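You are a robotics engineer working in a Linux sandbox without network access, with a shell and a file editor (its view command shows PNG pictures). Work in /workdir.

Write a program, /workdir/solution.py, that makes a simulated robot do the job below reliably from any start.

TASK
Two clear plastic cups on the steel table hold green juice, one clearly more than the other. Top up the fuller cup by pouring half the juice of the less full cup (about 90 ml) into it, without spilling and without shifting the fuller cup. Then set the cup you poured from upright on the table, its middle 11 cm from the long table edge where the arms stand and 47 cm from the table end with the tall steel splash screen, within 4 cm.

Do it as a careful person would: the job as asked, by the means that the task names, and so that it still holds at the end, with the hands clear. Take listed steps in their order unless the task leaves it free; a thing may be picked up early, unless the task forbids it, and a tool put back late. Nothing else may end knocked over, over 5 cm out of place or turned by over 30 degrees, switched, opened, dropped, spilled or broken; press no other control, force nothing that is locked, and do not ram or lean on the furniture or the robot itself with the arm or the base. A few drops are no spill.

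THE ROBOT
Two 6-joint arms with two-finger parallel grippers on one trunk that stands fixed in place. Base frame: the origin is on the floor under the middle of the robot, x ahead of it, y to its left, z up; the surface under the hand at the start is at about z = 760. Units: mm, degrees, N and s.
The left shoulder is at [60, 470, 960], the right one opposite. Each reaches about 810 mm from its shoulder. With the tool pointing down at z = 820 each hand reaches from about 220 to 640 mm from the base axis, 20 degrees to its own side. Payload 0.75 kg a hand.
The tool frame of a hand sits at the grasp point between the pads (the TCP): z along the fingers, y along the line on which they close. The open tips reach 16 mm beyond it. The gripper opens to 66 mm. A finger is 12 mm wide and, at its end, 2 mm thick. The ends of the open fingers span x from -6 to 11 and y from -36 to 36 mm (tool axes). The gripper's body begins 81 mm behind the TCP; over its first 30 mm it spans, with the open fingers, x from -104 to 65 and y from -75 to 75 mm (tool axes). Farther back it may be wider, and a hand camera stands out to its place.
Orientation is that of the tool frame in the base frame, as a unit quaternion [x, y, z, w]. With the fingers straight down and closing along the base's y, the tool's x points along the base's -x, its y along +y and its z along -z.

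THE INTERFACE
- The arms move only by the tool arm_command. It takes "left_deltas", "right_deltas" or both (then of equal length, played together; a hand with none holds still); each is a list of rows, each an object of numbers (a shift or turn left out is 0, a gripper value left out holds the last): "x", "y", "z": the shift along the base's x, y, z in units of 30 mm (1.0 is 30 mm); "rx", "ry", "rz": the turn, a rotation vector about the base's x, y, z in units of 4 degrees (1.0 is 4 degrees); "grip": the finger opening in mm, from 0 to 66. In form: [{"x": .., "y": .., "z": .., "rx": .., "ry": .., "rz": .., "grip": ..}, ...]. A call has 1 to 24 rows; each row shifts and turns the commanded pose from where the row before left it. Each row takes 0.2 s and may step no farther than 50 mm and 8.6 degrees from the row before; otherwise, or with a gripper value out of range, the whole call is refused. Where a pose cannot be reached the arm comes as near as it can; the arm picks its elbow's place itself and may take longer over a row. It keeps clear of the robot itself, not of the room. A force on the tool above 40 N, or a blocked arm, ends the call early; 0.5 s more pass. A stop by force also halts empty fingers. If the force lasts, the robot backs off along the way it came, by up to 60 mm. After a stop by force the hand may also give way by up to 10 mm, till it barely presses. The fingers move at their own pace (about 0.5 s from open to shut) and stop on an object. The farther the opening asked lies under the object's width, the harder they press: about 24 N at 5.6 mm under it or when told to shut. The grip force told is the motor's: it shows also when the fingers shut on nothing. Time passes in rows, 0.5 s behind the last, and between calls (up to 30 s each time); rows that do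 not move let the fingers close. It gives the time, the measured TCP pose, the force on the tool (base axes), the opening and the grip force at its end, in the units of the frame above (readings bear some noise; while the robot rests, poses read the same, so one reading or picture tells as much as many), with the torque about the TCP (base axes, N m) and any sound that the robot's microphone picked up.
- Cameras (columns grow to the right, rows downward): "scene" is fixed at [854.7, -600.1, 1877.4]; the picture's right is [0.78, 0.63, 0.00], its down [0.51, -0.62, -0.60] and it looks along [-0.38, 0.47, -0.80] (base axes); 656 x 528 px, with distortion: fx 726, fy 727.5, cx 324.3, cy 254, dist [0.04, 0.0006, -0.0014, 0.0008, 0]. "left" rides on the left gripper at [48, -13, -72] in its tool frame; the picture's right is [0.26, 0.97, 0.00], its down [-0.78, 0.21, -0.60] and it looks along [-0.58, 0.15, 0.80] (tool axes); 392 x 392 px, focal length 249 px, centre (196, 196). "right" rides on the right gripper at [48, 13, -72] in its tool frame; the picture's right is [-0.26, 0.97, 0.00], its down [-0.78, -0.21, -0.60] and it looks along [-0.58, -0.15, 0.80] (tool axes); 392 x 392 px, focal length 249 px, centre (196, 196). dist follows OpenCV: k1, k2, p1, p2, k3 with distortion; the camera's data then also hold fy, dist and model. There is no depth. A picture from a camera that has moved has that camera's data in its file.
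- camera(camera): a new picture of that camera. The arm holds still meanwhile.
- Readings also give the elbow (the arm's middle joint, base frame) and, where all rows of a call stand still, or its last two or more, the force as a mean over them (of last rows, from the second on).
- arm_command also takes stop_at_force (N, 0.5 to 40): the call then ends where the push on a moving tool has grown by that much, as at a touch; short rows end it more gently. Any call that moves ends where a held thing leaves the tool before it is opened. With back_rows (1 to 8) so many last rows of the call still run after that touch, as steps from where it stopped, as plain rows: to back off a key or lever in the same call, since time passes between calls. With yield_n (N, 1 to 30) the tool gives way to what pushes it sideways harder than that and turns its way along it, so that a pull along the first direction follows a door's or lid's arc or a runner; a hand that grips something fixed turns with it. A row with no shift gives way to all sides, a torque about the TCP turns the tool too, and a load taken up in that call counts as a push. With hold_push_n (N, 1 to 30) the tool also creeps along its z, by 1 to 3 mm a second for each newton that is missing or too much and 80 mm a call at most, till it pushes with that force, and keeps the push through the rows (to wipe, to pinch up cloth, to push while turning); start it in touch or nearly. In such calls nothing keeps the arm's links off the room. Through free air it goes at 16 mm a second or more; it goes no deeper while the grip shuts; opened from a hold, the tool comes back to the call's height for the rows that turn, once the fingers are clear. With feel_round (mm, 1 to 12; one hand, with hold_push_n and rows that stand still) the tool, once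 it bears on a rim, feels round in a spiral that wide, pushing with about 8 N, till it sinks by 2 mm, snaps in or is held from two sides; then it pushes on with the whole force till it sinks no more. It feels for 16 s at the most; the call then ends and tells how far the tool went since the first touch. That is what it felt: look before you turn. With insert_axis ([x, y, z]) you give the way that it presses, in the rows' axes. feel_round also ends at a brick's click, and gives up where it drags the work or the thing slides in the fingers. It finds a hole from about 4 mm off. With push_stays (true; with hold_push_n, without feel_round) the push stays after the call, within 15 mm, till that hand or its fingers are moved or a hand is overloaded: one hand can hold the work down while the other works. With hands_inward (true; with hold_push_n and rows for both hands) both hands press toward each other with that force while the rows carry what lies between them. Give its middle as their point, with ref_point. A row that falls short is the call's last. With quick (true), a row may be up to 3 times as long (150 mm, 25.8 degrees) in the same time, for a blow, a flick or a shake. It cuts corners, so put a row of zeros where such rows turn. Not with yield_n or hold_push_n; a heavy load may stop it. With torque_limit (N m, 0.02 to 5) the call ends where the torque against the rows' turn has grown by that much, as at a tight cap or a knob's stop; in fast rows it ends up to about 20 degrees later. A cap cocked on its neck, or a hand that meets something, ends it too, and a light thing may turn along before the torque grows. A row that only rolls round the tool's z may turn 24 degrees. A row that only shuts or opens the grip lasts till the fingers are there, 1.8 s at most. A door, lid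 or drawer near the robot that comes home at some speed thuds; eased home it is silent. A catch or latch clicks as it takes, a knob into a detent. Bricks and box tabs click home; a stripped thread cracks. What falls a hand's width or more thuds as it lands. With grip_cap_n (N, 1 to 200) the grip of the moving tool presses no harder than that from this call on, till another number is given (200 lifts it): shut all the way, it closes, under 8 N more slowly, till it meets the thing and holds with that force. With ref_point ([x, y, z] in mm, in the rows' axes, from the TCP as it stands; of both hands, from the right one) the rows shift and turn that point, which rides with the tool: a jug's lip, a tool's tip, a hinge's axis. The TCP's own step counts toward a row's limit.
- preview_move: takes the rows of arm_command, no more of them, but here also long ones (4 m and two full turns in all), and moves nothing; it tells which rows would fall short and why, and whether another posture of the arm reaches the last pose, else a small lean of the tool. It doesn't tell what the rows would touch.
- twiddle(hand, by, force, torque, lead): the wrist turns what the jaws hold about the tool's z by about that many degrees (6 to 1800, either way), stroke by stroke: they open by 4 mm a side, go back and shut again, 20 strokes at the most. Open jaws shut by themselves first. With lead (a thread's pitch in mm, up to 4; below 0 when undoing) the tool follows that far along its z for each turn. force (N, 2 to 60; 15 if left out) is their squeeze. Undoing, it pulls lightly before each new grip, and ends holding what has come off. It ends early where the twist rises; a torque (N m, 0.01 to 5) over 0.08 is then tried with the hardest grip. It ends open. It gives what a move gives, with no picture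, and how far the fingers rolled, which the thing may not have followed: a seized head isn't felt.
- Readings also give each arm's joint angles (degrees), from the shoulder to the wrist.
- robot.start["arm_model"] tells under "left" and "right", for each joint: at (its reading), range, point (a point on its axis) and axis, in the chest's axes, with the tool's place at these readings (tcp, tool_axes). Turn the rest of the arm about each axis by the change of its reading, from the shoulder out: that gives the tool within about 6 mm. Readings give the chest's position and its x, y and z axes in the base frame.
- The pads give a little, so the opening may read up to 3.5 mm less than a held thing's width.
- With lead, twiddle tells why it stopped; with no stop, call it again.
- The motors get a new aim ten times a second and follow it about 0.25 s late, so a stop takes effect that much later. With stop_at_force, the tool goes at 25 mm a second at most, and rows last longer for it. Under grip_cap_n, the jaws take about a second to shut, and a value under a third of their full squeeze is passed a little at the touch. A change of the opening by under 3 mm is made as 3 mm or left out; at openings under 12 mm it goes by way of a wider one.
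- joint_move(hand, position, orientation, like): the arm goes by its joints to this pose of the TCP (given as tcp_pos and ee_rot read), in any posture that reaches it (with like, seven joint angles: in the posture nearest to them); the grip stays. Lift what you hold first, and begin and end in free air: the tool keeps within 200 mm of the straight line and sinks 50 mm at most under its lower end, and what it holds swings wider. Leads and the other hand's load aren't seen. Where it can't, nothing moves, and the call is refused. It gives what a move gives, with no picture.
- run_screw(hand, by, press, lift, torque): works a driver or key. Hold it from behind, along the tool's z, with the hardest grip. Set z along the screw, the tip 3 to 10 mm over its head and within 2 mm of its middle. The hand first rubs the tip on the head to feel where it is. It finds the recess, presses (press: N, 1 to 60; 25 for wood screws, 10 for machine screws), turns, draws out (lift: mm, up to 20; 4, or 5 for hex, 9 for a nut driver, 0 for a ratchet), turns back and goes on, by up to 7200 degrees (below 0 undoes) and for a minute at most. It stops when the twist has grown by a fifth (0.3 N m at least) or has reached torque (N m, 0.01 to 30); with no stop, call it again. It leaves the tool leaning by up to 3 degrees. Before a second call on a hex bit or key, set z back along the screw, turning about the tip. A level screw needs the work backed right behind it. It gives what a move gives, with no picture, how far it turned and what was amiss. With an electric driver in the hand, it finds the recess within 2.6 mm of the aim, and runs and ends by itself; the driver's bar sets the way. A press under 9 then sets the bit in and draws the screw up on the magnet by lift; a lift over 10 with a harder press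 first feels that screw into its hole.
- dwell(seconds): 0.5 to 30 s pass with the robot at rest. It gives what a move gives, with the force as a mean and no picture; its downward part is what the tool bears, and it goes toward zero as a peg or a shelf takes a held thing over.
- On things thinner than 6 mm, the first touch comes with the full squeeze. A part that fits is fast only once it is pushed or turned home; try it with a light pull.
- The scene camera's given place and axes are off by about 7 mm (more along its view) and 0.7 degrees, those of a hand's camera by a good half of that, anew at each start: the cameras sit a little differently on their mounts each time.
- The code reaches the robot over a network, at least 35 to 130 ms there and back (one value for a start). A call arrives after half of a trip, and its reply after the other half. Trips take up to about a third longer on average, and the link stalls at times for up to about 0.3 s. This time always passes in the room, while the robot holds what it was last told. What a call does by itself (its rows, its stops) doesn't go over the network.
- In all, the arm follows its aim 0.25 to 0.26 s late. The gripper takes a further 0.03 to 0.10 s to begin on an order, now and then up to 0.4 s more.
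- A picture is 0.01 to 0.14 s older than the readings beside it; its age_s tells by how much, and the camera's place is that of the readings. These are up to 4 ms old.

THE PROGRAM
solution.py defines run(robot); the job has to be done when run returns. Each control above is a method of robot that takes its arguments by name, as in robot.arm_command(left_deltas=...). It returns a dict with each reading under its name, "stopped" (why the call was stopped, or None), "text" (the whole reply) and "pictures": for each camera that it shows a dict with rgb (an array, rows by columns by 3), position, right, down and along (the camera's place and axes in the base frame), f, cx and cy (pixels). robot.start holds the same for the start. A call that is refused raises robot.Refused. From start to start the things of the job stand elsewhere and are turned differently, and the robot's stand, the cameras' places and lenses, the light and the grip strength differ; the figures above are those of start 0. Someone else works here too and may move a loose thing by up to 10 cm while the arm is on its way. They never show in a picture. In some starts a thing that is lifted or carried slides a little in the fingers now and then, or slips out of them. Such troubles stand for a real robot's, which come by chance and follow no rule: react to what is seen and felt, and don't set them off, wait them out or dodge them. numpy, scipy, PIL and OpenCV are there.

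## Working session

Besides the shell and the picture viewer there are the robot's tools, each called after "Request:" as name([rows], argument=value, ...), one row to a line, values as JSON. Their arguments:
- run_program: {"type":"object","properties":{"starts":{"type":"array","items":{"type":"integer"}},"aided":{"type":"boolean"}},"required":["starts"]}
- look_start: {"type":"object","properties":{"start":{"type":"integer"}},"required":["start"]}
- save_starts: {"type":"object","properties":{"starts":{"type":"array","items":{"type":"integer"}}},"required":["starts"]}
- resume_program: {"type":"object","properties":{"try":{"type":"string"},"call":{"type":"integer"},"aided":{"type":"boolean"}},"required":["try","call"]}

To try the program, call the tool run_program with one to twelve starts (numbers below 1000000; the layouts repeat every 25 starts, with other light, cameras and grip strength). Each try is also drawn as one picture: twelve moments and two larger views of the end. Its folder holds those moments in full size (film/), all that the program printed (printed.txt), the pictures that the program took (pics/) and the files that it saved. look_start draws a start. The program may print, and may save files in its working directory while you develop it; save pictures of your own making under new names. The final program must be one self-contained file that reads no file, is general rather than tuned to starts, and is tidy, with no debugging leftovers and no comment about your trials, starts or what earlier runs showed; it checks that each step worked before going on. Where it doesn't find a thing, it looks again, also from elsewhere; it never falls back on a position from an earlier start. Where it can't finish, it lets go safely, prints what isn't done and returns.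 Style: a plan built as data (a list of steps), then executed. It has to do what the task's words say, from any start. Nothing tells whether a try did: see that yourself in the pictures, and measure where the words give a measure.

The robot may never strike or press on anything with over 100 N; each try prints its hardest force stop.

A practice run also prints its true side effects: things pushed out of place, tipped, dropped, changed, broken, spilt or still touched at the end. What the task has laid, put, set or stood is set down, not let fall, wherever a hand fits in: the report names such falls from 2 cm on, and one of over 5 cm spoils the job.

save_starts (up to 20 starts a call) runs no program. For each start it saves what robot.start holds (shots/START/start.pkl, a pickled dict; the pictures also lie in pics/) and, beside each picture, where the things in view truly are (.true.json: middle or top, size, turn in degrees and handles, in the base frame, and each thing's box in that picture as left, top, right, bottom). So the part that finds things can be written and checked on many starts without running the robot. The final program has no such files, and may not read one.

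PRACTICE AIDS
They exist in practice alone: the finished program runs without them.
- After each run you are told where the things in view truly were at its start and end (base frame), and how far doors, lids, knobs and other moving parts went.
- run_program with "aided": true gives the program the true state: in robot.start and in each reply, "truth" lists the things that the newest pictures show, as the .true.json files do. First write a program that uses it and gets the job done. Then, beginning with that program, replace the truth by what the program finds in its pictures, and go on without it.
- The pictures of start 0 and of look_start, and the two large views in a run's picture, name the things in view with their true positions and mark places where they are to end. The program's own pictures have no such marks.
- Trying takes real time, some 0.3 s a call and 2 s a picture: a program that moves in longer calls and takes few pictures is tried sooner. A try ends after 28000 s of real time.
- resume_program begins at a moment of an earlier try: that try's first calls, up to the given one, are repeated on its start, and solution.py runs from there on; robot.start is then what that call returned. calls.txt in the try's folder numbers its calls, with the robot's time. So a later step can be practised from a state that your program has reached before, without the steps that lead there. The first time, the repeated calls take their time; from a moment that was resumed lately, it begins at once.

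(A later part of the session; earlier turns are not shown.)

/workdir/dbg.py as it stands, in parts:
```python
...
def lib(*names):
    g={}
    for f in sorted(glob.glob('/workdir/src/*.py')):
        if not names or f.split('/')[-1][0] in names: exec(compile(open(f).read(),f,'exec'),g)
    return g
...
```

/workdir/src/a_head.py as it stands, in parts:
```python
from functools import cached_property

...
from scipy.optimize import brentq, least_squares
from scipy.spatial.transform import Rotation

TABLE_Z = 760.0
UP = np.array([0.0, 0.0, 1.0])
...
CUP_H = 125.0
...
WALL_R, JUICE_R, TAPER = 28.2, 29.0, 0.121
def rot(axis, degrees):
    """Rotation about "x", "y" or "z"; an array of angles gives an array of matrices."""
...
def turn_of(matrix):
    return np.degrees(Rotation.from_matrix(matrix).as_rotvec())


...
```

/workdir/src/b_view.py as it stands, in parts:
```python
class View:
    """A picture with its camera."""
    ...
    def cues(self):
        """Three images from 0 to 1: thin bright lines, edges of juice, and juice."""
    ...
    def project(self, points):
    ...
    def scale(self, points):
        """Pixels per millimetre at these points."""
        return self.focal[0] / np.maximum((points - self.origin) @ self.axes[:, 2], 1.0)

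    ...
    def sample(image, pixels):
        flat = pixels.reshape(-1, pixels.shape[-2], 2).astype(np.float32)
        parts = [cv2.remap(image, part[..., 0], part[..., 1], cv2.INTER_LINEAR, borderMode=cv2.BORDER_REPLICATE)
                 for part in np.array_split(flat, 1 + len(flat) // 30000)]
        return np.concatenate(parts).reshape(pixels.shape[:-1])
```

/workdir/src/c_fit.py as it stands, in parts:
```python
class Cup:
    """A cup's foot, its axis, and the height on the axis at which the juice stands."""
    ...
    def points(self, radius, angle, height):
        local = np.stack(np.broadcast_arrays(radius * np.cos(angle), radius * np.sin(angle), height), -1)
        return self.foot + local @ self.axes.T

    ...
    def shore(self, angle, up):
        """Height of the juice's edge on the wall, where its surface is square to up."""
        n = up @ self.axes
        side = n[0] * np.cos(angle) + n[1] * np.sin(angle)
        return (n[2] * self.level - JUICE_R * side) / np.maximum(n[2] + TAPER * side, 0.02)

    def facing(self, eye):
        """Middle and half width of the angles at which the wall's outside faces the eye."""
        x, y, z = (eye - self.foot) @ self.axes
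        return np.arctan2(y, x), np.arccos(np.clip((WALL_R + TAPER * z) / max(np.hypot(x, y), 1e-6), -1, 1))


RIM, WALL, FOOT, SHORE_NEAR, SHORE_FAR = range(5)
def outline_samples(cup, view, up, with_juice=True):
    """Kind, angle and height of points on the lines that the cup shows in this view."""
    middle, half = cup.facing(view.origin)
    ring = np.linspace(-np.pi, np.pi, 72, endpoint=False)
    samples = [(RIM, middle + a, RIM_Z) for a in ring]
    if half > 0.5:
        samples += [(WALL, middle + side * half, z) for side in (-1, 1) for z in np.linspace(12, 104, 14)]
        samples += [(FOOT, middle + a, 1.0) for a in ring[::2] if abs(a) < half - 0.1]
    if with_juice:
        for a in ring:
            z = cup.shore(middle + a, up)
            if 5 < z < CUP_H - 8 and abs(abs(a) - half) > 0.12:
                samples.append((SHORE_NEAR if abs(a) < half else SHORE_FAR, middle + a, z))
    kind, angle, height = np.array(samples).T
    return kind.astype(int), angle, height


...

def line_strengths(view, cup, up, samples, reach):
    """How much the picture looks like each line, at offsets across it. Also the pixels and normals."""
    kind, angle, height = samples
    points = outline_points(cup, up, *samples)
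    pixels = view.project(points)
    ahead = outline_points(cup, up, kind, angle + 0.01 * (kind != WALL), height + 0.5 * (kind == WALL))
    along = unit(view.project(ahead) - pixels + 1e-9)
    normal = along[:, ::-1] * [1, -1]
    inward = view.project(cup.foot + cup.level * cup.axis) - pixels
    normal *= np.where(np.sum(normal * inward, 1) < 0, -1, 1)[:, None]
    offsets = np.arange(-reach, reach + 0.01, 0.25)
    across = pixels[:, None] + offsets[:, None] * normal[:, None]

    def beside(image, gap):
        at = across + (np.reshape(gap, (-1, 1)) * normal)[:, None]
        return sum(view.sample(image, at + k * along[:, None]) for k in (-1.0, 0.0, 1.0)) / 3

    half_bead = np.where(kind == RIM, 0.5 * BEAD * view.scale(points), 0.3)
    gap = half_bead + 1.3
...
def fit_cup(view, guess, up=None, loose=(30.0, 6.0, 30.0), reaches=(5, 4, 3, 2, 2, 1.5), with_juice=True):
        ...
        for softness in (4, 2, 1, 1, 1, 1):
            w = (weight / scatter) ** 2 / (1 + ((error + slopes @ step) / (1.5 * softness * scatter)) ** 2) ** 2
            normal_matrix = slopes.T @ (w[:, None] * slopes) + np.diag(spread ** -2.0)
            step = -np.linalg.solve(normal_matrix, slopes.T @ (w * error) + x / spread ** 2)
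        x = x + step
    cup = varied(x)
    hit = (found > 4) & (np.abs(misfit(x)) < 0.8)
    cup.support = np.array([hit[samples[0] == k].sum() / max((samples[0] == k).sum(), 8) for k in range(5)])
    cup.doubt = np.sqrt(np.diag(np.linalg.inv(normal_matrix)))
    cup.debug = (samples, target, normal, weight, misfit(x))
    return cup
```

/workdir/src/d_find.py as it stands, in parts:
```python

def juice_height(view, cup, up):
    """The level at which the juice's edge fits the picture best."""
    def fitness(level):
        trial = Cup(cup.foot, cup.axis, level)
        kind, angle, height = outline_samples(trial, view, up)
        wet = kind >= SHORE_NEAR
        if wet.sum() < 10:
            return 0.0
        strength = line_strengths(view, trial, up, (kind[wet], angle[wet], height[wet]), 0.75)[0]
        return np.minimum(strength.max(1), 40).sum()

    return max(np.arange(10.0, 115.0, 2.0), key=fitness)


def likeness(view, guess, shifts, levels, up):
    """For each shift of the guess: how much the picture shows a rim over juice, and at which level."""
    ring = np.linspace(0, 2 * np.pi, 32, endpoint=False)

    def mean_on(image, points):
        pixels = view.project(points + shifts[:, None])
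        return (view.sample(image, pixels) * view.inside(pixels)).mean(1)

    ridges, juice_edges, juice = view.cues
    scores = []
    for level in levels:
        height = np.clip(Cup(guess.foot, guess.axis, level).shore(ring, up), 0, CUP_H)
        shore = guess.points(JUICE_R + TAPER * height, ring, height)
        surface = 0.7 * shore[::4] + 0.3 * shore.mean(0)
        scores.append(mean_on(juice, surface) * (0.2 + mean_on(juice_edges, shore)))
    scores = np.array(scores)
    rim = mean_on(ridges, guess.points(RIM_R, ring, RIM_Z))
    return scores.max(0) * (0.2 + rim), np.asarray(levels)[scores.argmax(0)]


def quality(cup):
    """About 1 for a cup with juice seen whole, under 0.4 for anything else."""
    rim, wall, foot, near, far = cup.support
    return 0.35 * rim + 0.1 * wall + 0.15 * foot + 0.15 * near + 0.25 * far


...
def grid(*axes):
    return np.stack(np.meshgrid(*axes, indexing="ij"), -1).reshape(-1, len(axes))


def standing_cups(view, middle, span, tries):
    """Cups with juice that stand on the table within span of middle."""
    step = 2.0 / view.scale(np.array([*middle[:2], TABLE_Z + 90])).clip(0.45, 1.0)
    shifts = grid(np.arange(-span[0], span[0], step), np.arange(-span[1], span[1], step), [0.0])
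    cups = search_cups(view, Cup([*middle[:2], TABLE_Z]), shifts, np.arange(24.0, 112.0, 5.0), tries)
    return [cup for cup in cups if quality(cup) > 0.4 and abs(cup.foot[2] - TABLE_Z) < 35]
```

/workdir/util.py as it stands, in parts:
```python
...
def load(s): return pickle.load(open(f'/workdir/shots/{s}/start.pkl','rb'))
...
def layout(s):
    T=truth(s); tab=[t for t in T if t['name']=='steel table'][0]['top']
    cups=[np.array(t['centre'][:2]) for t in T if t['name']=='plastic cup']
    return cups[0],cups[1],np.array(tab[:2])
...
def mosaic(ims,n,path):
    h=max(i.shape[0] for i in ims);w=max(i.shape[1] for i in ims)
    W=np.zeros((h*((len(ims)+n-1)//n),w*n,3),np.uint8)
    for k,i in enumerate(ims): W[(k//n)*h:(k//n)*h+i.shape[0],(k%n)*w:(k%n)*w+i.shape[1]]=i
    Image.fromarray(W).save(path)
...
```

View /workdir/pics/z.png

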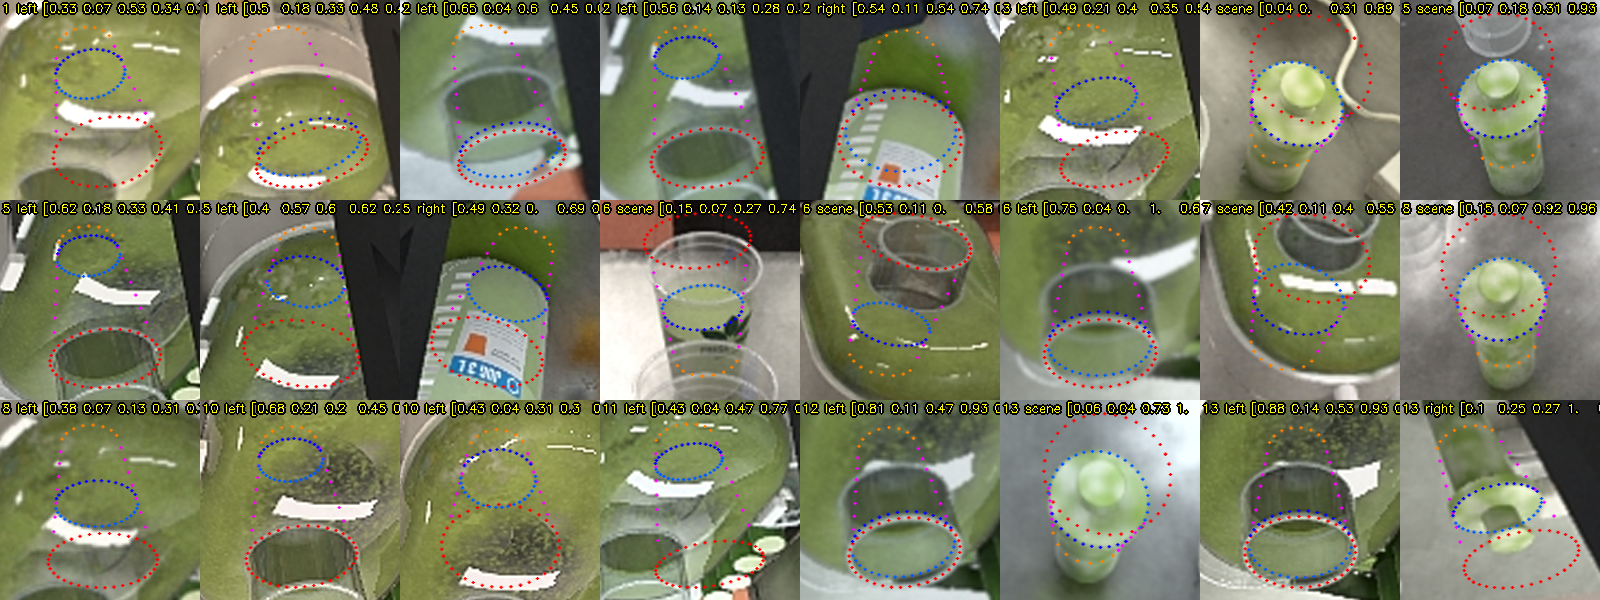

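```bash
cd /workdir; python3 - <<'E'
s=open('src/d_find.py').read()
a=s.index('def juice_height');b=s.index('def likeness')
s=s[:a]+'''def juice_height(view, cup, up):
    """The level at which the juice's edge fits the picture best."""
    levels = np.arange(10.0, 114.0, 1.5)
    middle, half = cup.facing(view.origin)
    level, side = grid(levels, np.linspace(-np.pi, np.pi, 30, endpoint=False)).T
    stack = Cup(cup.foot, cup.axis)
    stack.level = level
    height = stack.shore(middle + side, up)
    kind = np.where(np.abs(side) < half, SHORE_NEAR, SHORE_FAR)
    strength = line_strengths(view, stack, up, (kind, middle + side, height), 0.5, 0.5)[0].max(1)
    strength = np.minimum(strength, 40) * (height > 3) * (height < CUP_H - 6)
    return levels[np.argmax(strength.reshape(len(levels), -1).sum(1))]


'''+s[b:]
s=s.replace('''    rim, wall, foot, near, far = cup.support
    return 0.35 * rim + 0.1 * wall + 0.15 * foot + 0.15 * near + 0.25 * far
''','''    rim, wall, foot, near, far = cup.support
    return (0.4 * rim + 0.05 * wall + 0.15 * foot + 0.15 * near + 0.25 * far) * min(1.0, 0.3 + cup.apart)
''')
s=s.replace("if quality(cup) > 0.4 and abs(cup.foot[2] - TABLE_Z) < 35]","if quality(cup) > 0.4 and abs(cup.foot[2] - TABLE_Z) < 35 and cup.level < 108]")
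open('src/d_find.py','w').write(s)
s=open('src/c_fit.py').read()
s=s.replace("def line_strengths(view, cup, up, samples, reach):","def line_strengths(view, cup, up, samples, reach, step=0.25):").replace("reach + 0.01, 0.25)","reach + 0.01, step)")
s=s.replace("view.project(cup.foot + cup.level * cup.axis) - pixels","view.project(cup.points(0.0, 0.0, cup.level)) - pixels")
s=s.replace('''    cup.doubt =''','''    middle, half = cup.facing(view.origin)
    side, height = grid([-1, 1], np.linspace(20, 120, 8)).T
    beside = view.project(cup.points(WALL_R + 9 + TAPER * height, middle + side * max(half, 1.2), height))
    cup.apart = 1 - view.sample(view.cues[2], beside[None]).mean()
    cup.doubt =''')
open('src/c_fit.py','w').write(s)
E
cat > src/e_kin.py <<'E'


SIDES = ("left", "right")
SHOULDER = {"left": np.array([60.0, 470.0, 960.0]), "right": np.array([60.0, -470.0, 960.0])}
UPPER_ARM, FOREARM, HAND, ELBOW_OFFSET = 305.9, 300.0, 199.8, 11.31
JOINT_SIGNS = {"left": np.array([-1, 1, 1, -1, 1, -1]), "right": np.ones(6)}

# Balls that cover a hand: x, y, z in its tool frame, and radius.
HAND_BALLS = np.array([(2, y, z, r) for y, z, r in [(28, 6, 12), (34, -22, 17), (40, -54, 24), (50, -100, 33)]
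                       for y in (-y, y)]
                      + [(0, 0, -105, 36), (46, 0, -84, 24), (-60, 0, -112, 32), (-100, 0, -122, 40),
                         (0, 0, -150, 44), (0, 0, -200, 50)], float)
FINGER_BALLS = 6


def arm_pose(side, q):
    """Elbow, wrist, TCP and tool axes for joint angles q, or for rows of them."""
    q = np.asarray(q, float)
    base = rot("z", q[..., 0])
    elbow = SHOULDER[side] + UPPER_ARM * (base @ rot("y", q[..., 1] + ELBOW_OFFSET))[..., 2]
    forearm = base @ rot("y", q[..., 1] + q[..., 2])
    wrist = elbow + FOREARM * forearm[..., 2]
    tool = forearm @ rot("z", q[..., 3]) @ rot("y", q[..., 4]) @ rot("z", q[..., 5])
    return elbow, wrist, wrist + HAND * tool[..., 2], tool


def joints_for(side, tcp, tool):
    """Joint angles for a pose of the tool, or for rows of them. Out of reach, the elbow is straight."""
    x, y, z = np.moveaxis(tcp - HAND * tool[..., 2] - SHOULDER[side], -1, 0)
    cosine = np.clip((x * x + y * y + z * z - UPPER_ARM ** 2 - FOREARM ** 2) / (2 * UPPER_ARM * FOREARM), -1, 1)
    bend = np.arccos(cosine)
    lift = np.arctan2(np.hypot(x, y), z) - np.arctan2(FOREARM * np.sin(bend), UPPER_ARM + FOREARM * cosine)
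    heading, lift, bend = np.degrees([np.arctan2(y, x), lift, bend])
    m = np.swapaxes(rot("z", heading) @ rot("y", lift + bend), -1, -2) @ tool
    wrist = np.degrees([np.arctan2(m[..., 1, 2], m[..., 0, 2]), np.arccos(np.clip(m[..., 2, 2], -1, 1)),
                        np.arctan2(m[..., 2, 1], -m[..., 2, 0])])
    return np.stack([heading, lift - ELBOW_OFFSET, bend + ELBOW_OFFSET, *wrist], -1)


def joint_room(q):
    """How far the joints are from their limits and from stretched postures, weighed like millimetres."""
    _, shoulder, elbow, roll, pitch, spin = np.moveaxis(q, -1, 0)
    return np.min([3 * (70 - shoulder), 3 * (shoulder + 60), 2.5 * (elbow - 36), 3 * (150 - elbow),
                   3 * (165 - np.abs(roll)), 2.5 * (pitch - 15), 5 * (124 - pitch), 3 * (171 - np.abs(spin))], 0)


def arm_balls(side, q):
    """Centres and radii of balls that cover the arm, the fingers' first."""
    elbow, wrist, tcp, tool = arm_pose(side, q)
    hand = tcp[..., None, :] + HAND_BALLS[:, :3] @ np.swapaxes(tool, -1, -2)
    links = [elbow + share * (end - elbow) for end, shares in ((wrist, (0, 0.2, 0.4, 0.6, 0.8)), (SHOULDER[side], (0.3, 0.6)))
             for share in shares]
    return np.concatenate([hand, np.stack(links, -2)], -2), np.r_[HAND_BALLS[:, 3], [45.0] * len(links)]


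def camera_mount(side):
    """Place and axes of a hand's camera in its tool frame."""
    sign = 1 if side == "left" else -1
    axes = np.array([[0.26 * sign, 0.97, 0], [-0.78, 0.21 * sign, -0.6], [-0.58, 0.15 * sign, 0.8]]).T
    return np.array([48.0, -13.0 * sign, -72.0]), Rotation.from_matrix(axes).as_matrix()


def between(a, b, count):
    return np.linspace(np.asarray(a, float), np.asarray(b, float), count)


class Arm:
    """One arm. Its joint angles are true ones: the readings plus the offsets found by calibration."""

    def __init__(self, robot, side):
        self.robot, self.side, self.reading = robot, side, robot.start
        self.offsets = np.zeros(6)
        self.resync()

    def __getitem__(self, name):
        return self.reading[f"{self.side}_{name}"]

    @property
    def read_joints(self):
        return np.delete(self["joint angles"], 2) * JOINT_SIGNS[self.side]

    @property
    def joints(self):
        return self.read_joints + self.offsets

    @property
    def pose(self):
        return arm_pose(self.side, self.joints)[2:]

    def resync(self):
        """Take the commanded pose to be the one that leaves the arm at rest where it is."""
        self.trim, self.lean = np.zeros(6), np.zeros(6)
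        self.aim = arm_pose(self.side, self.command_for(self.read_joints))[2:]

    def command_for(self, q):
        """What to command so that the soft joints, with their sag and friction, get to the readings q."""
        reach = (306 * np.sin(np.radians(q[1] + ELBOW_OFFSET)) + 200 * np.sin(np.radians(q[1] + q[2]))) / 400
        sag = np.array([0, -1.5 * reach, -0.25, 0, 0, 0])
        friction = np.array([0.18, 0.25 + 0.9 * abs(reach), 0.48, 0.2, 0.27, 0.24])
        return q + sag + self.trim + friction * self.lean

    def send(self, rows, **options):
        self.reading = self.robot.arm_command(**{f"{self.side}_deltas": rows}, **options)
        if self.reading["stopped"]:
            self.resync()
            raise Stopped(f"the {self.side} arm was stopped: {self.reading['stopped']}")

    def grip(self, opening):
        self.send([{"grip": float(opening)}, {}])

    def play(self, path, rest=0):
        """One row for each posture of the path, then rows of rest."""
        rows, at = [], self.read_joints
        for q in np.asarray(path) - self.offsets:
            moves = np.abs(q - at) > np.where((q - at) * self.lean < 0, [0.2, 0.3, 0.3, 0.4, 0.4, 0.4], 0.05)
            self.lean = np.where(moves, np.sign(q - at), self.lean)
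            at = np.where(moves, q, at)
            tcp, tool = arm_pose(self.side, self.command_for(at))[2:]
            shift, turn = tcp - self.aim[0], turn_of(tool @ self.aim[1].T)
            parts = 1 + int(max(np.linalg.norm(shift) / 48, np.linalg.norm(turn) / 8.3))
            steps = np.r_[shift / 30, turn / 4] / parts
            rows += [dict(zip(("x", "y", "z", "rx", "ry", "rz"), map(float, steps)))] * parts
            self.aim = tcp, tool
        rows += [{}] * rest
        for chunk in np.array_split(np.arange(len(rows)), 1 + (len(rows) - 1) // 24):
            self.send([rows[k] for k in chunk])
        return at - self.read_joints

    def follow(self, path, pace=(28.0, 5.0), within=None, rest=0):
        """Go along a dense path of postures, at most so many mm and degrees a row, easing in and out.

        With within (mm), go on correcting till the tool is that near the path's end.
        """
        path = np.vstack([self.joints, path])
        _, _, tcp, tool = arm_pose(self.side, path)
        turns = np.linalg.norm(turn_of(tool[1:] @ np.swapaxes(tool[:-1], 1, 2)), axis=1)
        cost = np.max([np.linalg.norm(np.diff(tcp, axis=0), axis=1) / pace[0], turns / pace[1],
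                       np.abs(np.diff(path, axis=0)).max(1) / (1.6 * pace[1])], 0)
        done = np.r_[0, np.cumsum(cost + 1e-9)]
        count = int(np.ceil(done[-1] + min(2.0, done[-1])))
        speeds = np.minimum(np.minimum(np.arange(count) + 1, count - np.arange(count)), 3)
        marks = np.cumsum(speeds) / speeds.sum() * done[-1]
        short = self.play(np.stack([np.interp(marks, done, column) for column in path.T], 1), rest)
        for _ in range(5):
            self.trim = np.clip(self.trim + 0.9 * np.clip(short, -0.8, 0.8), -2, 2)
            now, axes = self.pose
            miss = np.linalg.norm(now - tcp[-1]), np.linalg.norm(turn_of(axes @ tool[-1].T))
            if within is None or (miss[0] < within and miss[1] < 0.4 * within):
                break
            short = self.play(path[-1:])

    def straight(self, tcp, tool):
        """The postures along a straight line from here to a pose."""
        start, axes = self.pose
        shares = np.linspace(0, 1, 13)[1:, None]
        tools = Rotation.from_rotvec(np.radians(shares * turn_of(tool @ axes.T))).as_matrix() @ axes
        return joints_for(self.side, start + shares * (tcp - start), tools)
E
cat > src/f_room.py <<'E'


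# What stands round the work place. Each is a rectangle, grown by a radius, with the height of its top:
# x from, x to, y from, y to, radius, top. x runs from the table's near edge, y from its end with the screen.
FIXTURES = np.array([
    (200, 370, -280, -266, 78, 955),      # juicer
    (315, 315, -273, -273, 38, 995),      # its chute
    (228, 250, -352, -195, 8, 940),       # its latches
    (120, 200, -305, -240, 5, 845),       # its pulp box
    (435, 435, -626, -626, 50, 980),      # stack of cups
    (473, 473, -488, -488, 36, 912),      # pusher
    (567, 567, -742, -742, 65, 1000),     # straws
    (335, 345, -905, -868, 85, 995),      # jug
    (132, 132, -838, -838, 92, 830),      # cloth
    (0, 300, -1300, -1060, 10, 1230),     # sealer
    (0, 620, -12, 30, 5, 1310),           # splash screen
], float)
STAND = np.array([(-200, 200, -580, 580, 0, 862)], float)
CUP_BALLS = np.array([(0, 0, z, r) for z, r in [(24, 34), (52, 37), (78, 41), (98, 46)]], float)


def cup_block(place):
    return np.array([(place[0], place[0], place[1], place[1], 48, TABLE_Z + CUP_H)])


def clearance(points, blocks):
    """Distance of each point from the nearest of the blocks."""
    p = points[..., None, :]
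    dx = np.maximum(np.maximum(blocks[:, 0] - p[..., 0], p[..., 0] - blocks[:, 1]), 0)
    dy = np.maximum(np.maximum(blocks[:, 2] - p[..., 1], p[..., 1] - blocks[:, 3]), 0)
    aside, above = np.hypot(dx, dy) - blocks[:, 4], p[..., 2] - blocks[:, 5]
    return np.where((aside > 0) & (above > 0), np.hypot(aside, above), np.maximum(aside, above)).min(-1)


def ball_gap(a, b):
    """Least distance from a set of balls, or from each of several, to another set."""
    centres, radii = b[0].reshape(-1, 3), np.broadcast_to(b[1], b[0].shape[:-1]).ravel()
    gaps = (cdist(a[0].reshape(-1, 3), centres) - radii).min(1).reshape(a[0].shape[:-1])
    return (gaps - a[1]).min(-1)


def arm_room(side, q, blocks, cups=(), others=None):
    """How much room the arm has in each posture: to its limits, the table, blocks, cups and other balls."""
    centres, radii = arm_balls(side, q)
    every = np.vstack([blocks] + [cup_block(place) for place in cups])
    gaps = np.minimum(clearance(centres, every), centres[..., 2] - TABLE_Z) - radii
    room = np.minimum(joint_room(q), gaps.min(-1))
    return room if others is None else np.minimum(room, ball_gap((centres, radii), others) - 15)


class Hold:
    """The pose of the tool in the frame of the cup it holds. The pinch is at -x, the pouring lip at +x."""

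    def __init__(self, side, position, axes):
        self.side, self.position, self.axes = side, position, axes

    @classmethod
    def pinch(cls, side, flip, pitch):
        """Fingers astride the wall, leaning along it by pitch."""
        axes = rot("y", -7.0) @ rot("z", 90 * flip) @ np.diag([1.0, -1.0, -1.0]) @ rot("y", -pitch)
        return cls(side, np.array([-43.5, 5 * np.sign(axes[1, 2]), CUP_H - 14]), axes)

    def tool(self, foot, axes):
        return foot + axes @ self.position, axes @ self.axes

    def cup(self, tcp, tool):
        axes = tool @ self.axes.T
        return tcp - axes @ self.position, axes

    def joints(self, foot, axes):
        return joints_for(self.side, *self.tool(foot, axes))

    def balls(self, foot, axes):
        """Balls that cover the arm and the cup."""
        centres, radii = arm_balls(self.side, self.joints(foot, axes))
        cup = foot[..., None, :] + CUP_BALLS[:, :3] @ np.swapaxes(axes, -1, -2)
        return np.concatenate([centres, cup], -2), np.r_[radii, CUP_BALLS[:, 3]]

    def room(self, foot, axes, blocks, other_cup, pouring=False):
        """Room for the arm and the cup. While pouring, the cup itself keeps its own distance to the other."""
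        cup = foot[..., None, :] + CUP_BALLS[:, :3] @ np.swapaxes(axes, -1, -2)
        near = blocks if pouring else np.vstack([blocks, cup_block(other_cup)])
        gaps = (clearance(cup, near) - CUP_BALLS[:, 3]).min(-1) + 10
        return np.minimum(gaps, arm_room(self.side, self.joints(foot, axes), blocks, [other_cup]))


def standing(place, heading, height=0.0):
    """Foot and axes of an upright cup, for one heading or several."""
    axes = rot("z", heading)
    return np.broadcast_to([place[0], place[1], TABLE_Z + height], axes.shape[:-1]), axes


def pouring(target, heading, tilt, height=45.0):
    """Foot and axes of the cup that pours into the one at target. Upright, its foot is at height."""
    heading, tilt = np.broadcast_arrays(heading, tilt)
    back = np.interp(tilt, [0, 45], [85, 17])
    over = np.interp(tilt, [0, 45, 55, 70, 85], [height, 46, 36, 25, 20])
    axes = rot("z", heading) @ rot("y", tilt)
    lip = np.array([target[0], target[1], TABLE_Z + CUP_H]) + over[..., None] * UP - back[..., None] * rot("z", heading)[..., 0]
    return lip - axes @ LIP, axes


LIP = np.array([46.0, 0.0, CUP_H])
HEIGHTS = (45.0, 165.0)


def carrying(start, start_heading, end, end_heading, height):
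    """Feet and axes along a level way from one place and heading to another."""
    turn = (end_heading - start_heading + 180) % 360 - 180
    feet = between([*start[:2], TABLE_Z + height], [*end[:2], TABLE_Z + height], 14)
    return feet, rot("z", start_heading + np.linspace(0, turn, 14))


def plan_pour(hold, start, heading, target, goal, blocks, enough=42.0):
    """Best headings for the pour and the set-down and heights for the two carries, with their least room."""
    headings = np.arange(-180.0, 180.0, 15.0)
    tilts = np.array([0, 20, 45, 58, 70, 80.0])[:, None]
    at_goal = hold.room(*standing(goal, headings), blocks, target)
    best = (-np.inf, -np.inf, None)

    def carry_room(a, a_heading, b, b_heading, height):
        return hold.room(*carrying(a, a_heading, b, b_heading, height), blocks, target).min()

    def cost(a_heading, b_heading, height):
        return 0.03 * abs((a_heading - b_heading + 180) % 360 - 180) + 0.05 * (height - HEIGHTS[0])

    tilt_room = {h: hold.room(*pouring(target, headings, tilts, h), blocks, target, True).min(0) for h in HEIGHTS}
    for k in np.argsort(-tilt_room[HEIGHTS[0]])[:6]:
        pour = headings[k]
        if tilt_room[HEIGHTS[0]][k] < max(best[0], 0):
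            break
        beside = pouring(target, pour, 0.0)[0]
        there = [(min(tilt_room[h][k], carry_room(start, heading, beside, pour, h), enough), cost(heading, pour, h), h)
                 for h in HEIGHTS]
        back = [(min(tilt_room[h][k], at_goal[j], carry_room(beside, pour, goal, headings[j], h), enough),
                 cost(pour, headings[j], h), h, headings[j]) for j in np.argsort(-at_goal)[:6] for h in HEIGHTS]
        there, back = (max(ways, key=lambda way: way[0] - way[1]) for ways in (there, back))
        room = min(there[0], back[0])
        merit = room - there[1] - back[1]
        if merit > best[0]:
            best = merit, room, {"pour": pour, "height": there[2], "back_height": back[2], "rest": back[3]}
    return best


def plan_grasps(source, target, goal, blocks):
    """Ways to do the whole job, the best first: merit, least room, hold, heading of the grasp and the rest."""
    headings = np.arange(-180.0, 180.0, 15.0)
    plans = []
    for side, flip, pitch in product(SIDES, (1, -1), (32, 42)):
        hold = Hold.pinch(side, flip, pitch)
        tcp, tool = hold.tool(*standing(source, headings))
        room = np.min([hold.room(*standing(source, headings), blocks, target),
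                       arm_room(side, joints_for(side, tcp - 90 * tool[..., 2], tool), blocks, [target])], 0)
        for k in np.argsort(-room)[:5]:
            if room[k] > 5:
                merit, least, rest = plan_pour(hold, source, headings[k], target, goal, blocks)
                if rest:
                    plans.append((merit - max(0, least - room[k]), min(least, room[k]), hold, headings[k], rest))
    return sorted(plans, key=lambda plan: -plan[0])
E
sed -i 's/^from functools import cached_property/from functools import cached_property\nfrom itertools import product/; s/^from scipy.spatial.transform import Rotation/from scipy.spatial.distance import cdist\nfrom scipy.spatial.transform import Rotation/' src/a_head.py
cat > t5.py <<'E'
from dbg import *
import time
G=lib();globals().update(G)
for s in range(25):
    a,b,t=layout(s);C=t+[-310,540];bl=np.vstack([FIXTURES+[C[0],C[0],C[1],C[1],0,0],STAND]);t0=time.time()
    P=plan_grasps(a,b,C+[110,-470],bl);seen=[];o=''
    for m,r,h,y,rest in P:
        key=(h.side[0],int(np.sign(h.axes[1,2])))
        if key in seen or m<5: continue
        seen.append(key);o+=' | %s%+d p%d m%.0f r%.0f y%.0f %s'%(*key,round(np.degrees(np.arcsin(abs(h.axes[1,2])))),m,r,y,[int(v) for v in rest.values()])
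    print(s,'%.1fs'%(time.time()-t0),o)
# hand model overlay
ims=[]
for s in (9,25,19,12):
    d=load(s);v=View(d['pictures']['scene']);h='right' if s in(19,12) else 'left'
    q=np.delete(d[h+'_joint angles'],2)*JOINT_SIGNS[h];c,r=arm_balls(h,q);u=v.project(c);m=u[9]
    im=cv2.warpAffine((255*(v.rgb/255)**.6).astype(np.uint8),np.array([[2,0,240-2*m[0]],[0,2,200-2*m[1]]]),(480,400))
    for p,k,rr in zip(u,v.scale(c),r): cv2.circle(im,tuple(((p-m)*2+[240,200]).astype(int)),int(2*k*rr),(255,255,0),1)
    ims.append(im)
mosaic(ims,4,'pics/z.png')
E
python3 t5.py
```

```text
0 0.6s  | r+1 p32 m26 r26 y-60 [-60, 45, 45, -60]
1 0.6s  | r+1 p32 m37 r37 y-45 [-60, 45, 45, -60]
2 0.6s  | r+1 p32 m39 r40 y-30 [-45, 45, 45, -45]
3 0.7s  | r+1 p32 m21 r21 y-60 [-60, 45, 45, -60]
4 0.6s  | r+1 p32 m38 r42 y60 [-60, 45, 45, -45]
5 0.6s  | r+1 p32 m33 r37 y60 [-60, 45, 45, -45]
6 0.7s  | l-1 p42 m23 r38 y75 [30, 165, 165, 75] | l+1 p42 m22 r38 y-45 [-135, 165, 165, -90] | r+1 p42 m9 r10 y0 [-30, 45, 45, -30]
7 0.7s  | r+1 p32 m14 r15 y-15 [-45, 45, 45, -45]
8 0.6s  | r+1 p32 m30 r32 y-45 [-60, 45, 45, -30]
9 1.0s  | r+1 p32 m38 r41 y15 [-45, 45, 45, -15] | l+1 p32 m31 r36 y-60 [-135, 45, 45, 135] | l-1 p42 m26 r41 y-15 [30, 165, 165, 75]
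10 0.7s  | r+1 p32 m28 r29 y-45 [-60, 45, 45, -45]
11 0.7s  | r+1 p32 m40 r42 y-30 [-45, 45, 45, 0]
12 0.7s  | r+1 p32 m25 r26 y-45 [-60, 45, 45, -45]
13 1.0s  | r+1 p32 m33 r36 y45 [-45, 45, 45, -45] | l-1 p42 m21 r31 y105 [15, 45, 165, 60] | l+1 p42 m18 r33 y-105 [-135, 165, 165, -90] | r-1 p32 m13 r27 y105 [120, 165, 165, 90]
14 1.2s  | l+1 p32 m35 r39 y-75 [-135, 45, 45, -45] | l-1 p42 m28 r42 y75 [30, 165, 165, 0]
15 0.6s  | r+1 p32 m35 r37 y-15 [-60, 45, 45, -45]
16 0.6s  | r+1 p32 m14 r15 y-60 [-60, 45, 45, -45]
17 0.5s  | l-1 p42 m24 r39 y90 [30, 165, 165, 0] | l+1 p32 m22 r29 y-15 [-135, 45, 45, 135]
18 0.6s  | r+1 p32 m14 r15 y-60 [-60, 45, 45, -45]
19 0.4s  | r+1 p42 m11 r12 y-30 [-60, 45, 45, -60]
20 1.1s  | r+1 p32 m36 r39 y30 [-45, 45, 45, -15] | l+1 p32 m31 r36 y-60 [-135, 45, 45, 135] | l-1 p42 m21 r37 y105 [30, 165, 165, 75]
21 0.6s  | r+1 p42 m26 r27 y-75 [-60, 45, 45, -60]
22 0.7s  | l+1 p42 m23 r29 y-45 [-135, 45, 45, 120] | r+1 p42 m16 r23 y-45 [-45, 45, 165, 0]
23 1.0s  | r+1 p32 m21 r22 y-45 [-45, 45, 45, 0] | l-1 p42 m9 r11 y60 [30, 45, 45, 0]
24 0.3s  | l+1 p42 m17 r22 y-60 [-135, 45, 45, -45]
```

View /workdir/pics/z.png

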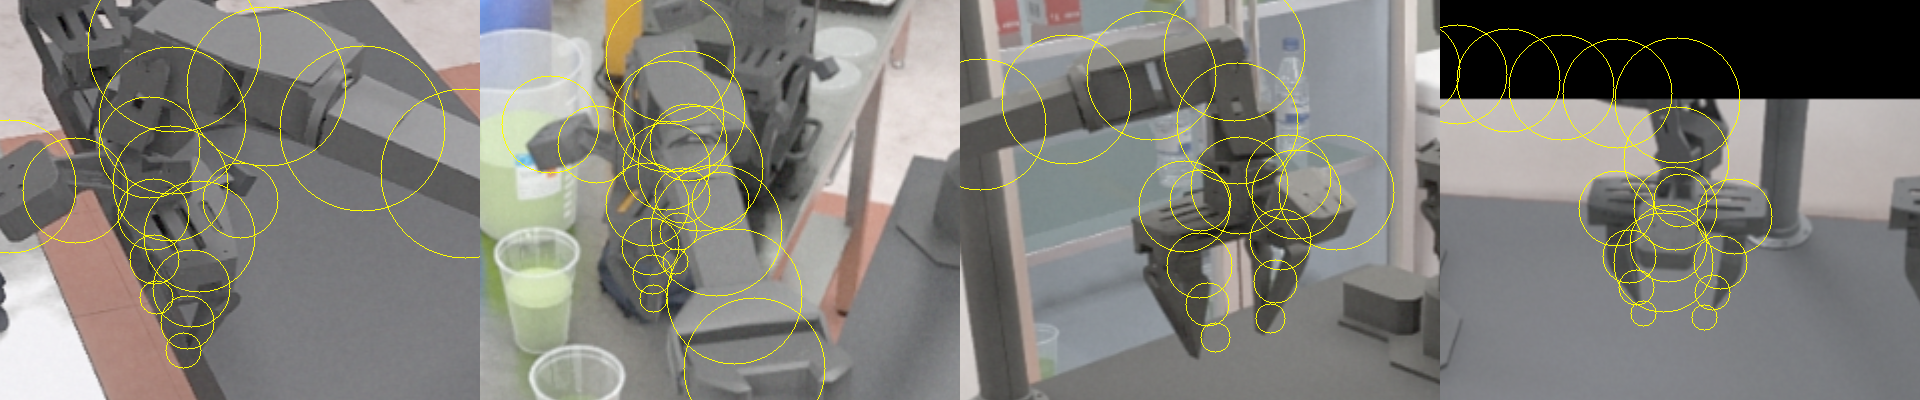

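```bash
cd /workdir; sed -i 's/(-60, 0, -112, 32), (-100, 0, -122, 40)/(-45, 0, -112, 26), (-80, 0, -104, 36)/' src/e_kin.py
sed -i 's/product(SIDES, (1, -1), (32, 42))/product(SIDES, (1, -1), (32, 42, 50))/' src/f_room.py
cat > t5.py <<'E'
from dbg import *
import time
G=lib();globals().update(G)
names='juicer chute latch pulp stack pusher straws jug cloth sealer screen stand B'.split()
def why(h,foot,axes,bl,b):
    q=h.joints(foot,axes).reshape(-1,6);c,r=h.balls(foot,axes);c=c.reshape(-1,len(r),3)
    e=np.vstack([bl,cup_block(b)]);g=np.array([(clearance(c,x[None])-r).min(0) for x in e]);g[-1,-4:]=99
    i,j=np.unravel_index(g.argmin(),g.shape)
    return 'el%.0f p%.0f-%.0f r%.0f %s/%d:%.0f'%(q[:,2].min(),q[:,4].min(),q[:,4].max(),abs(q[:,5]).max(),names[i],j,g.min())
for s in range(25):
    a,b,t=layout(s);C=t+[-310,540];bl=np.vstack([FIXTURES+[C[0],C[0],C[1],C[1],0,0],STAND]);g=C+[110,-470]
    P=plan_grasps(a,b,g,bl);m,r,h,y,rest=P[0]
    key=(h.side[0],int(np.sign(h.axes[1,2])))
    print(s,'%s%+d p%d r%.0f y%.0f %s'%(*key,round(np.degrees(np.arcsin(abs(h.axes[1,2])))),r,y,[int(v) for v in rest.values()]),'|G',why(h,*standing(a,y),bl,b),'|P',why(h,*pouring(b,rest['pour'],np.array([0,20,45,58,70,80.])),bl,b),'|R',why(h,*standing(g,rest['rest']),bl,b))
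E
python3 t5.py
```

```text
0 r+1 p32 r36 y-60 [-75, 45, 45, -60] |G el65 p52-52 r49 juicer/11:75 |P el50 p31-64 r47 jug/11:42 |R el60 p53-53 r46 juicer/11:64
1 r+1 p32 r42 y-45 [-60, 45, 45, -60] |G el59 p44-44 r13 juicer/11:63 |P el79 p36-63 r43 B/6:54 |R el60 p53-53 r46 juicer/11:64
2 r+1 p32 r40 y-30 [-45, 45, 45, -45] |G el62 p43-43 r15 stand/5:64 |P el97 p31-69 r45 B/6:54 |R el60 p49-49 r36 stand/9:65
3 r+1 p32 r41 y-60 [-60, 45, 45, -60] |G el81 p44-44 r50 B/21:99 |P el82 p35-65 r41 jug/11:41 |R el60 p53-53 r46 juicer/11:64
4 r+1 p32 r42 y60 [-60, 45, 45, -45] |G el64 p71-71 r107 stand/1:48 |P el61 p35-58 r45 jug/13:46 |R el60 p49-49 r36 stand/9:65
5 r+1 p32 r37 y60 [-60, 45, 45, -45] |G el80 p66-66 r114 B/9:42 |P el77 p30-55 r53 B/6:54 |R el60 p49-49 r36 stand/9:65
6 l-1 p42 r38 y75 [30, 165, 165, 75] |G el113 p37-37 r92 juicer/24:28 |P el67 p31-63 r28 cloth/21:27 |R el105 p43-43 r92 stand/9:53
7 r+1 p32 r15 y-15 [-45, 45, 45, -45] |G el47 p48-48 r30 B/9:55 |P el93 p33-71 r40 jug/13:24 |R el60 p49-49 r36 stand/9:65
8 r+1 p32 r40 y-45 [-60, 45, 45, -30] |G el74 p43-43 r40 stand/9:56 |P el58 p40-58 r38 jug/13:40 |R el62 p42-42 r8 juicer/24:86
9 r+1 p32 r41 y15 [-45, 45, 45, -15] |G el74 p41-41 r59 stand/3:41 |P el73 p38-61 r41 B/6:54 |R el58 p42-42 r8 stand/5:59
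10 r+1 p32 r30 y-45 [-60, 45, 45, -45] |G el60 p47-47 r29 juicer/11:67 |P el65 p36-57 r44 jug/13:30 |R el60 p49-49 r36 stand/9:65
11 r+1 p32 r42 y-30 [-45, 45, 45, 0] |G el64 p40-40 r2 B/6:74 |P el80 p39-73 r32 B/6:54 |R el57 p47-47 r49 B/9:73
12 r+1 p32 r36 y45 [-60, 45, 45, -45] |G el73 p58-58 r96 stand/1:44 |P el69 p35-57 r45 jug/13:36 |R el60 p49-49 r36 stand/9:65
13 r+1 p32 r36 y45 [-45, 45, 45, -45] |G el75 p58-58 r97 B/9:36 |P el87 p33-64 r45 B/6:54 |R el60 p49-49 r36 stand/9:65
14 l+1 p32 r39 y-75 [-135, 45, 45, -45] |G el116 p41-41 r105 stand/9:85 |P el56 p47-74 r20 B/6:54 |R el107 p59-59 r124 juicer/11:76
15 r+1 p32 r38 y-15 [-60, 45, 45, -45] |G el57 p43-43 r16 juicer/24:42 |P el63 p35-56 r44 jug/13:38 |R el60 p49-49 r36 stand/9:65
16 r+1 p42 r21 y-60 [-60, 45, 45, -60] |G el71 p47-47 r67 stand/9:45 |P el78 p24-50 r56 jug/11:29 |R el59 p51-51 r62 stand/9:50
17 l-1 p42 r39 y90 [30, 165, 165, 0] |G el82 p42-42 r72 latch/24:29 |P el75 p28-65 r33 cloth/21:39 |R el123 p34-34 r119 juicer/7:46
18 r+1 p42 r21 y-60 [-60, 45, 45, -60] |G el68 p48-48 r66 stand/9:45 |P el79 p24-50 r56 jug/11:27 |R el59 p51-51 r62 stand/9:50
19 r+1 p42 r12 y-30 [-60, 45, 45, -60] |G el46 p36-36 r0 juicer/1:31 |P el71 p20-46 r57 B/6:52 |R el59 p51-51 r62 stand/9:50
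20 r+1 p32 r39 y30 [-45, 45, 45, -15] |G el70 p50-50 r77 stand/3:39 |P el74 p37-61 r41 B/6:54 |R el58 p42-42 r8 stand/5:59
21 r+1 p42 r39 y-75 [-60, 45, 45, -60] |G el80 p48-48 r77 stand/9:98 |P el65 p30-55 r37 jug/13:43 |R el62 p42-42 r52 juicer/1:83
22 l+1 p42 r29 y-45 [-135, 45, 45, 120] |G el77 p75-75 r124 B/6:60 |P el51 p37-64 r21 stack/24:48 |R el56 p97-97 r113 juicer/6:53
23 r+1 p32 r22 y-45 [-45, 45, 45, 0] |G el67 p45-45 r33 stand/7:84 |P el81 p37-68 r35 jug/13:49 |R el50 p48-48 r39 juicer/24:86
24 l+1 p50 r37 y-45 [-135, 165, 165, -45] |G el78 p74-74 r124 juicer/1:37 |P el59 p19-61 r32 B/6:51 |R el98 p78-78 r140 stand/7:42
```

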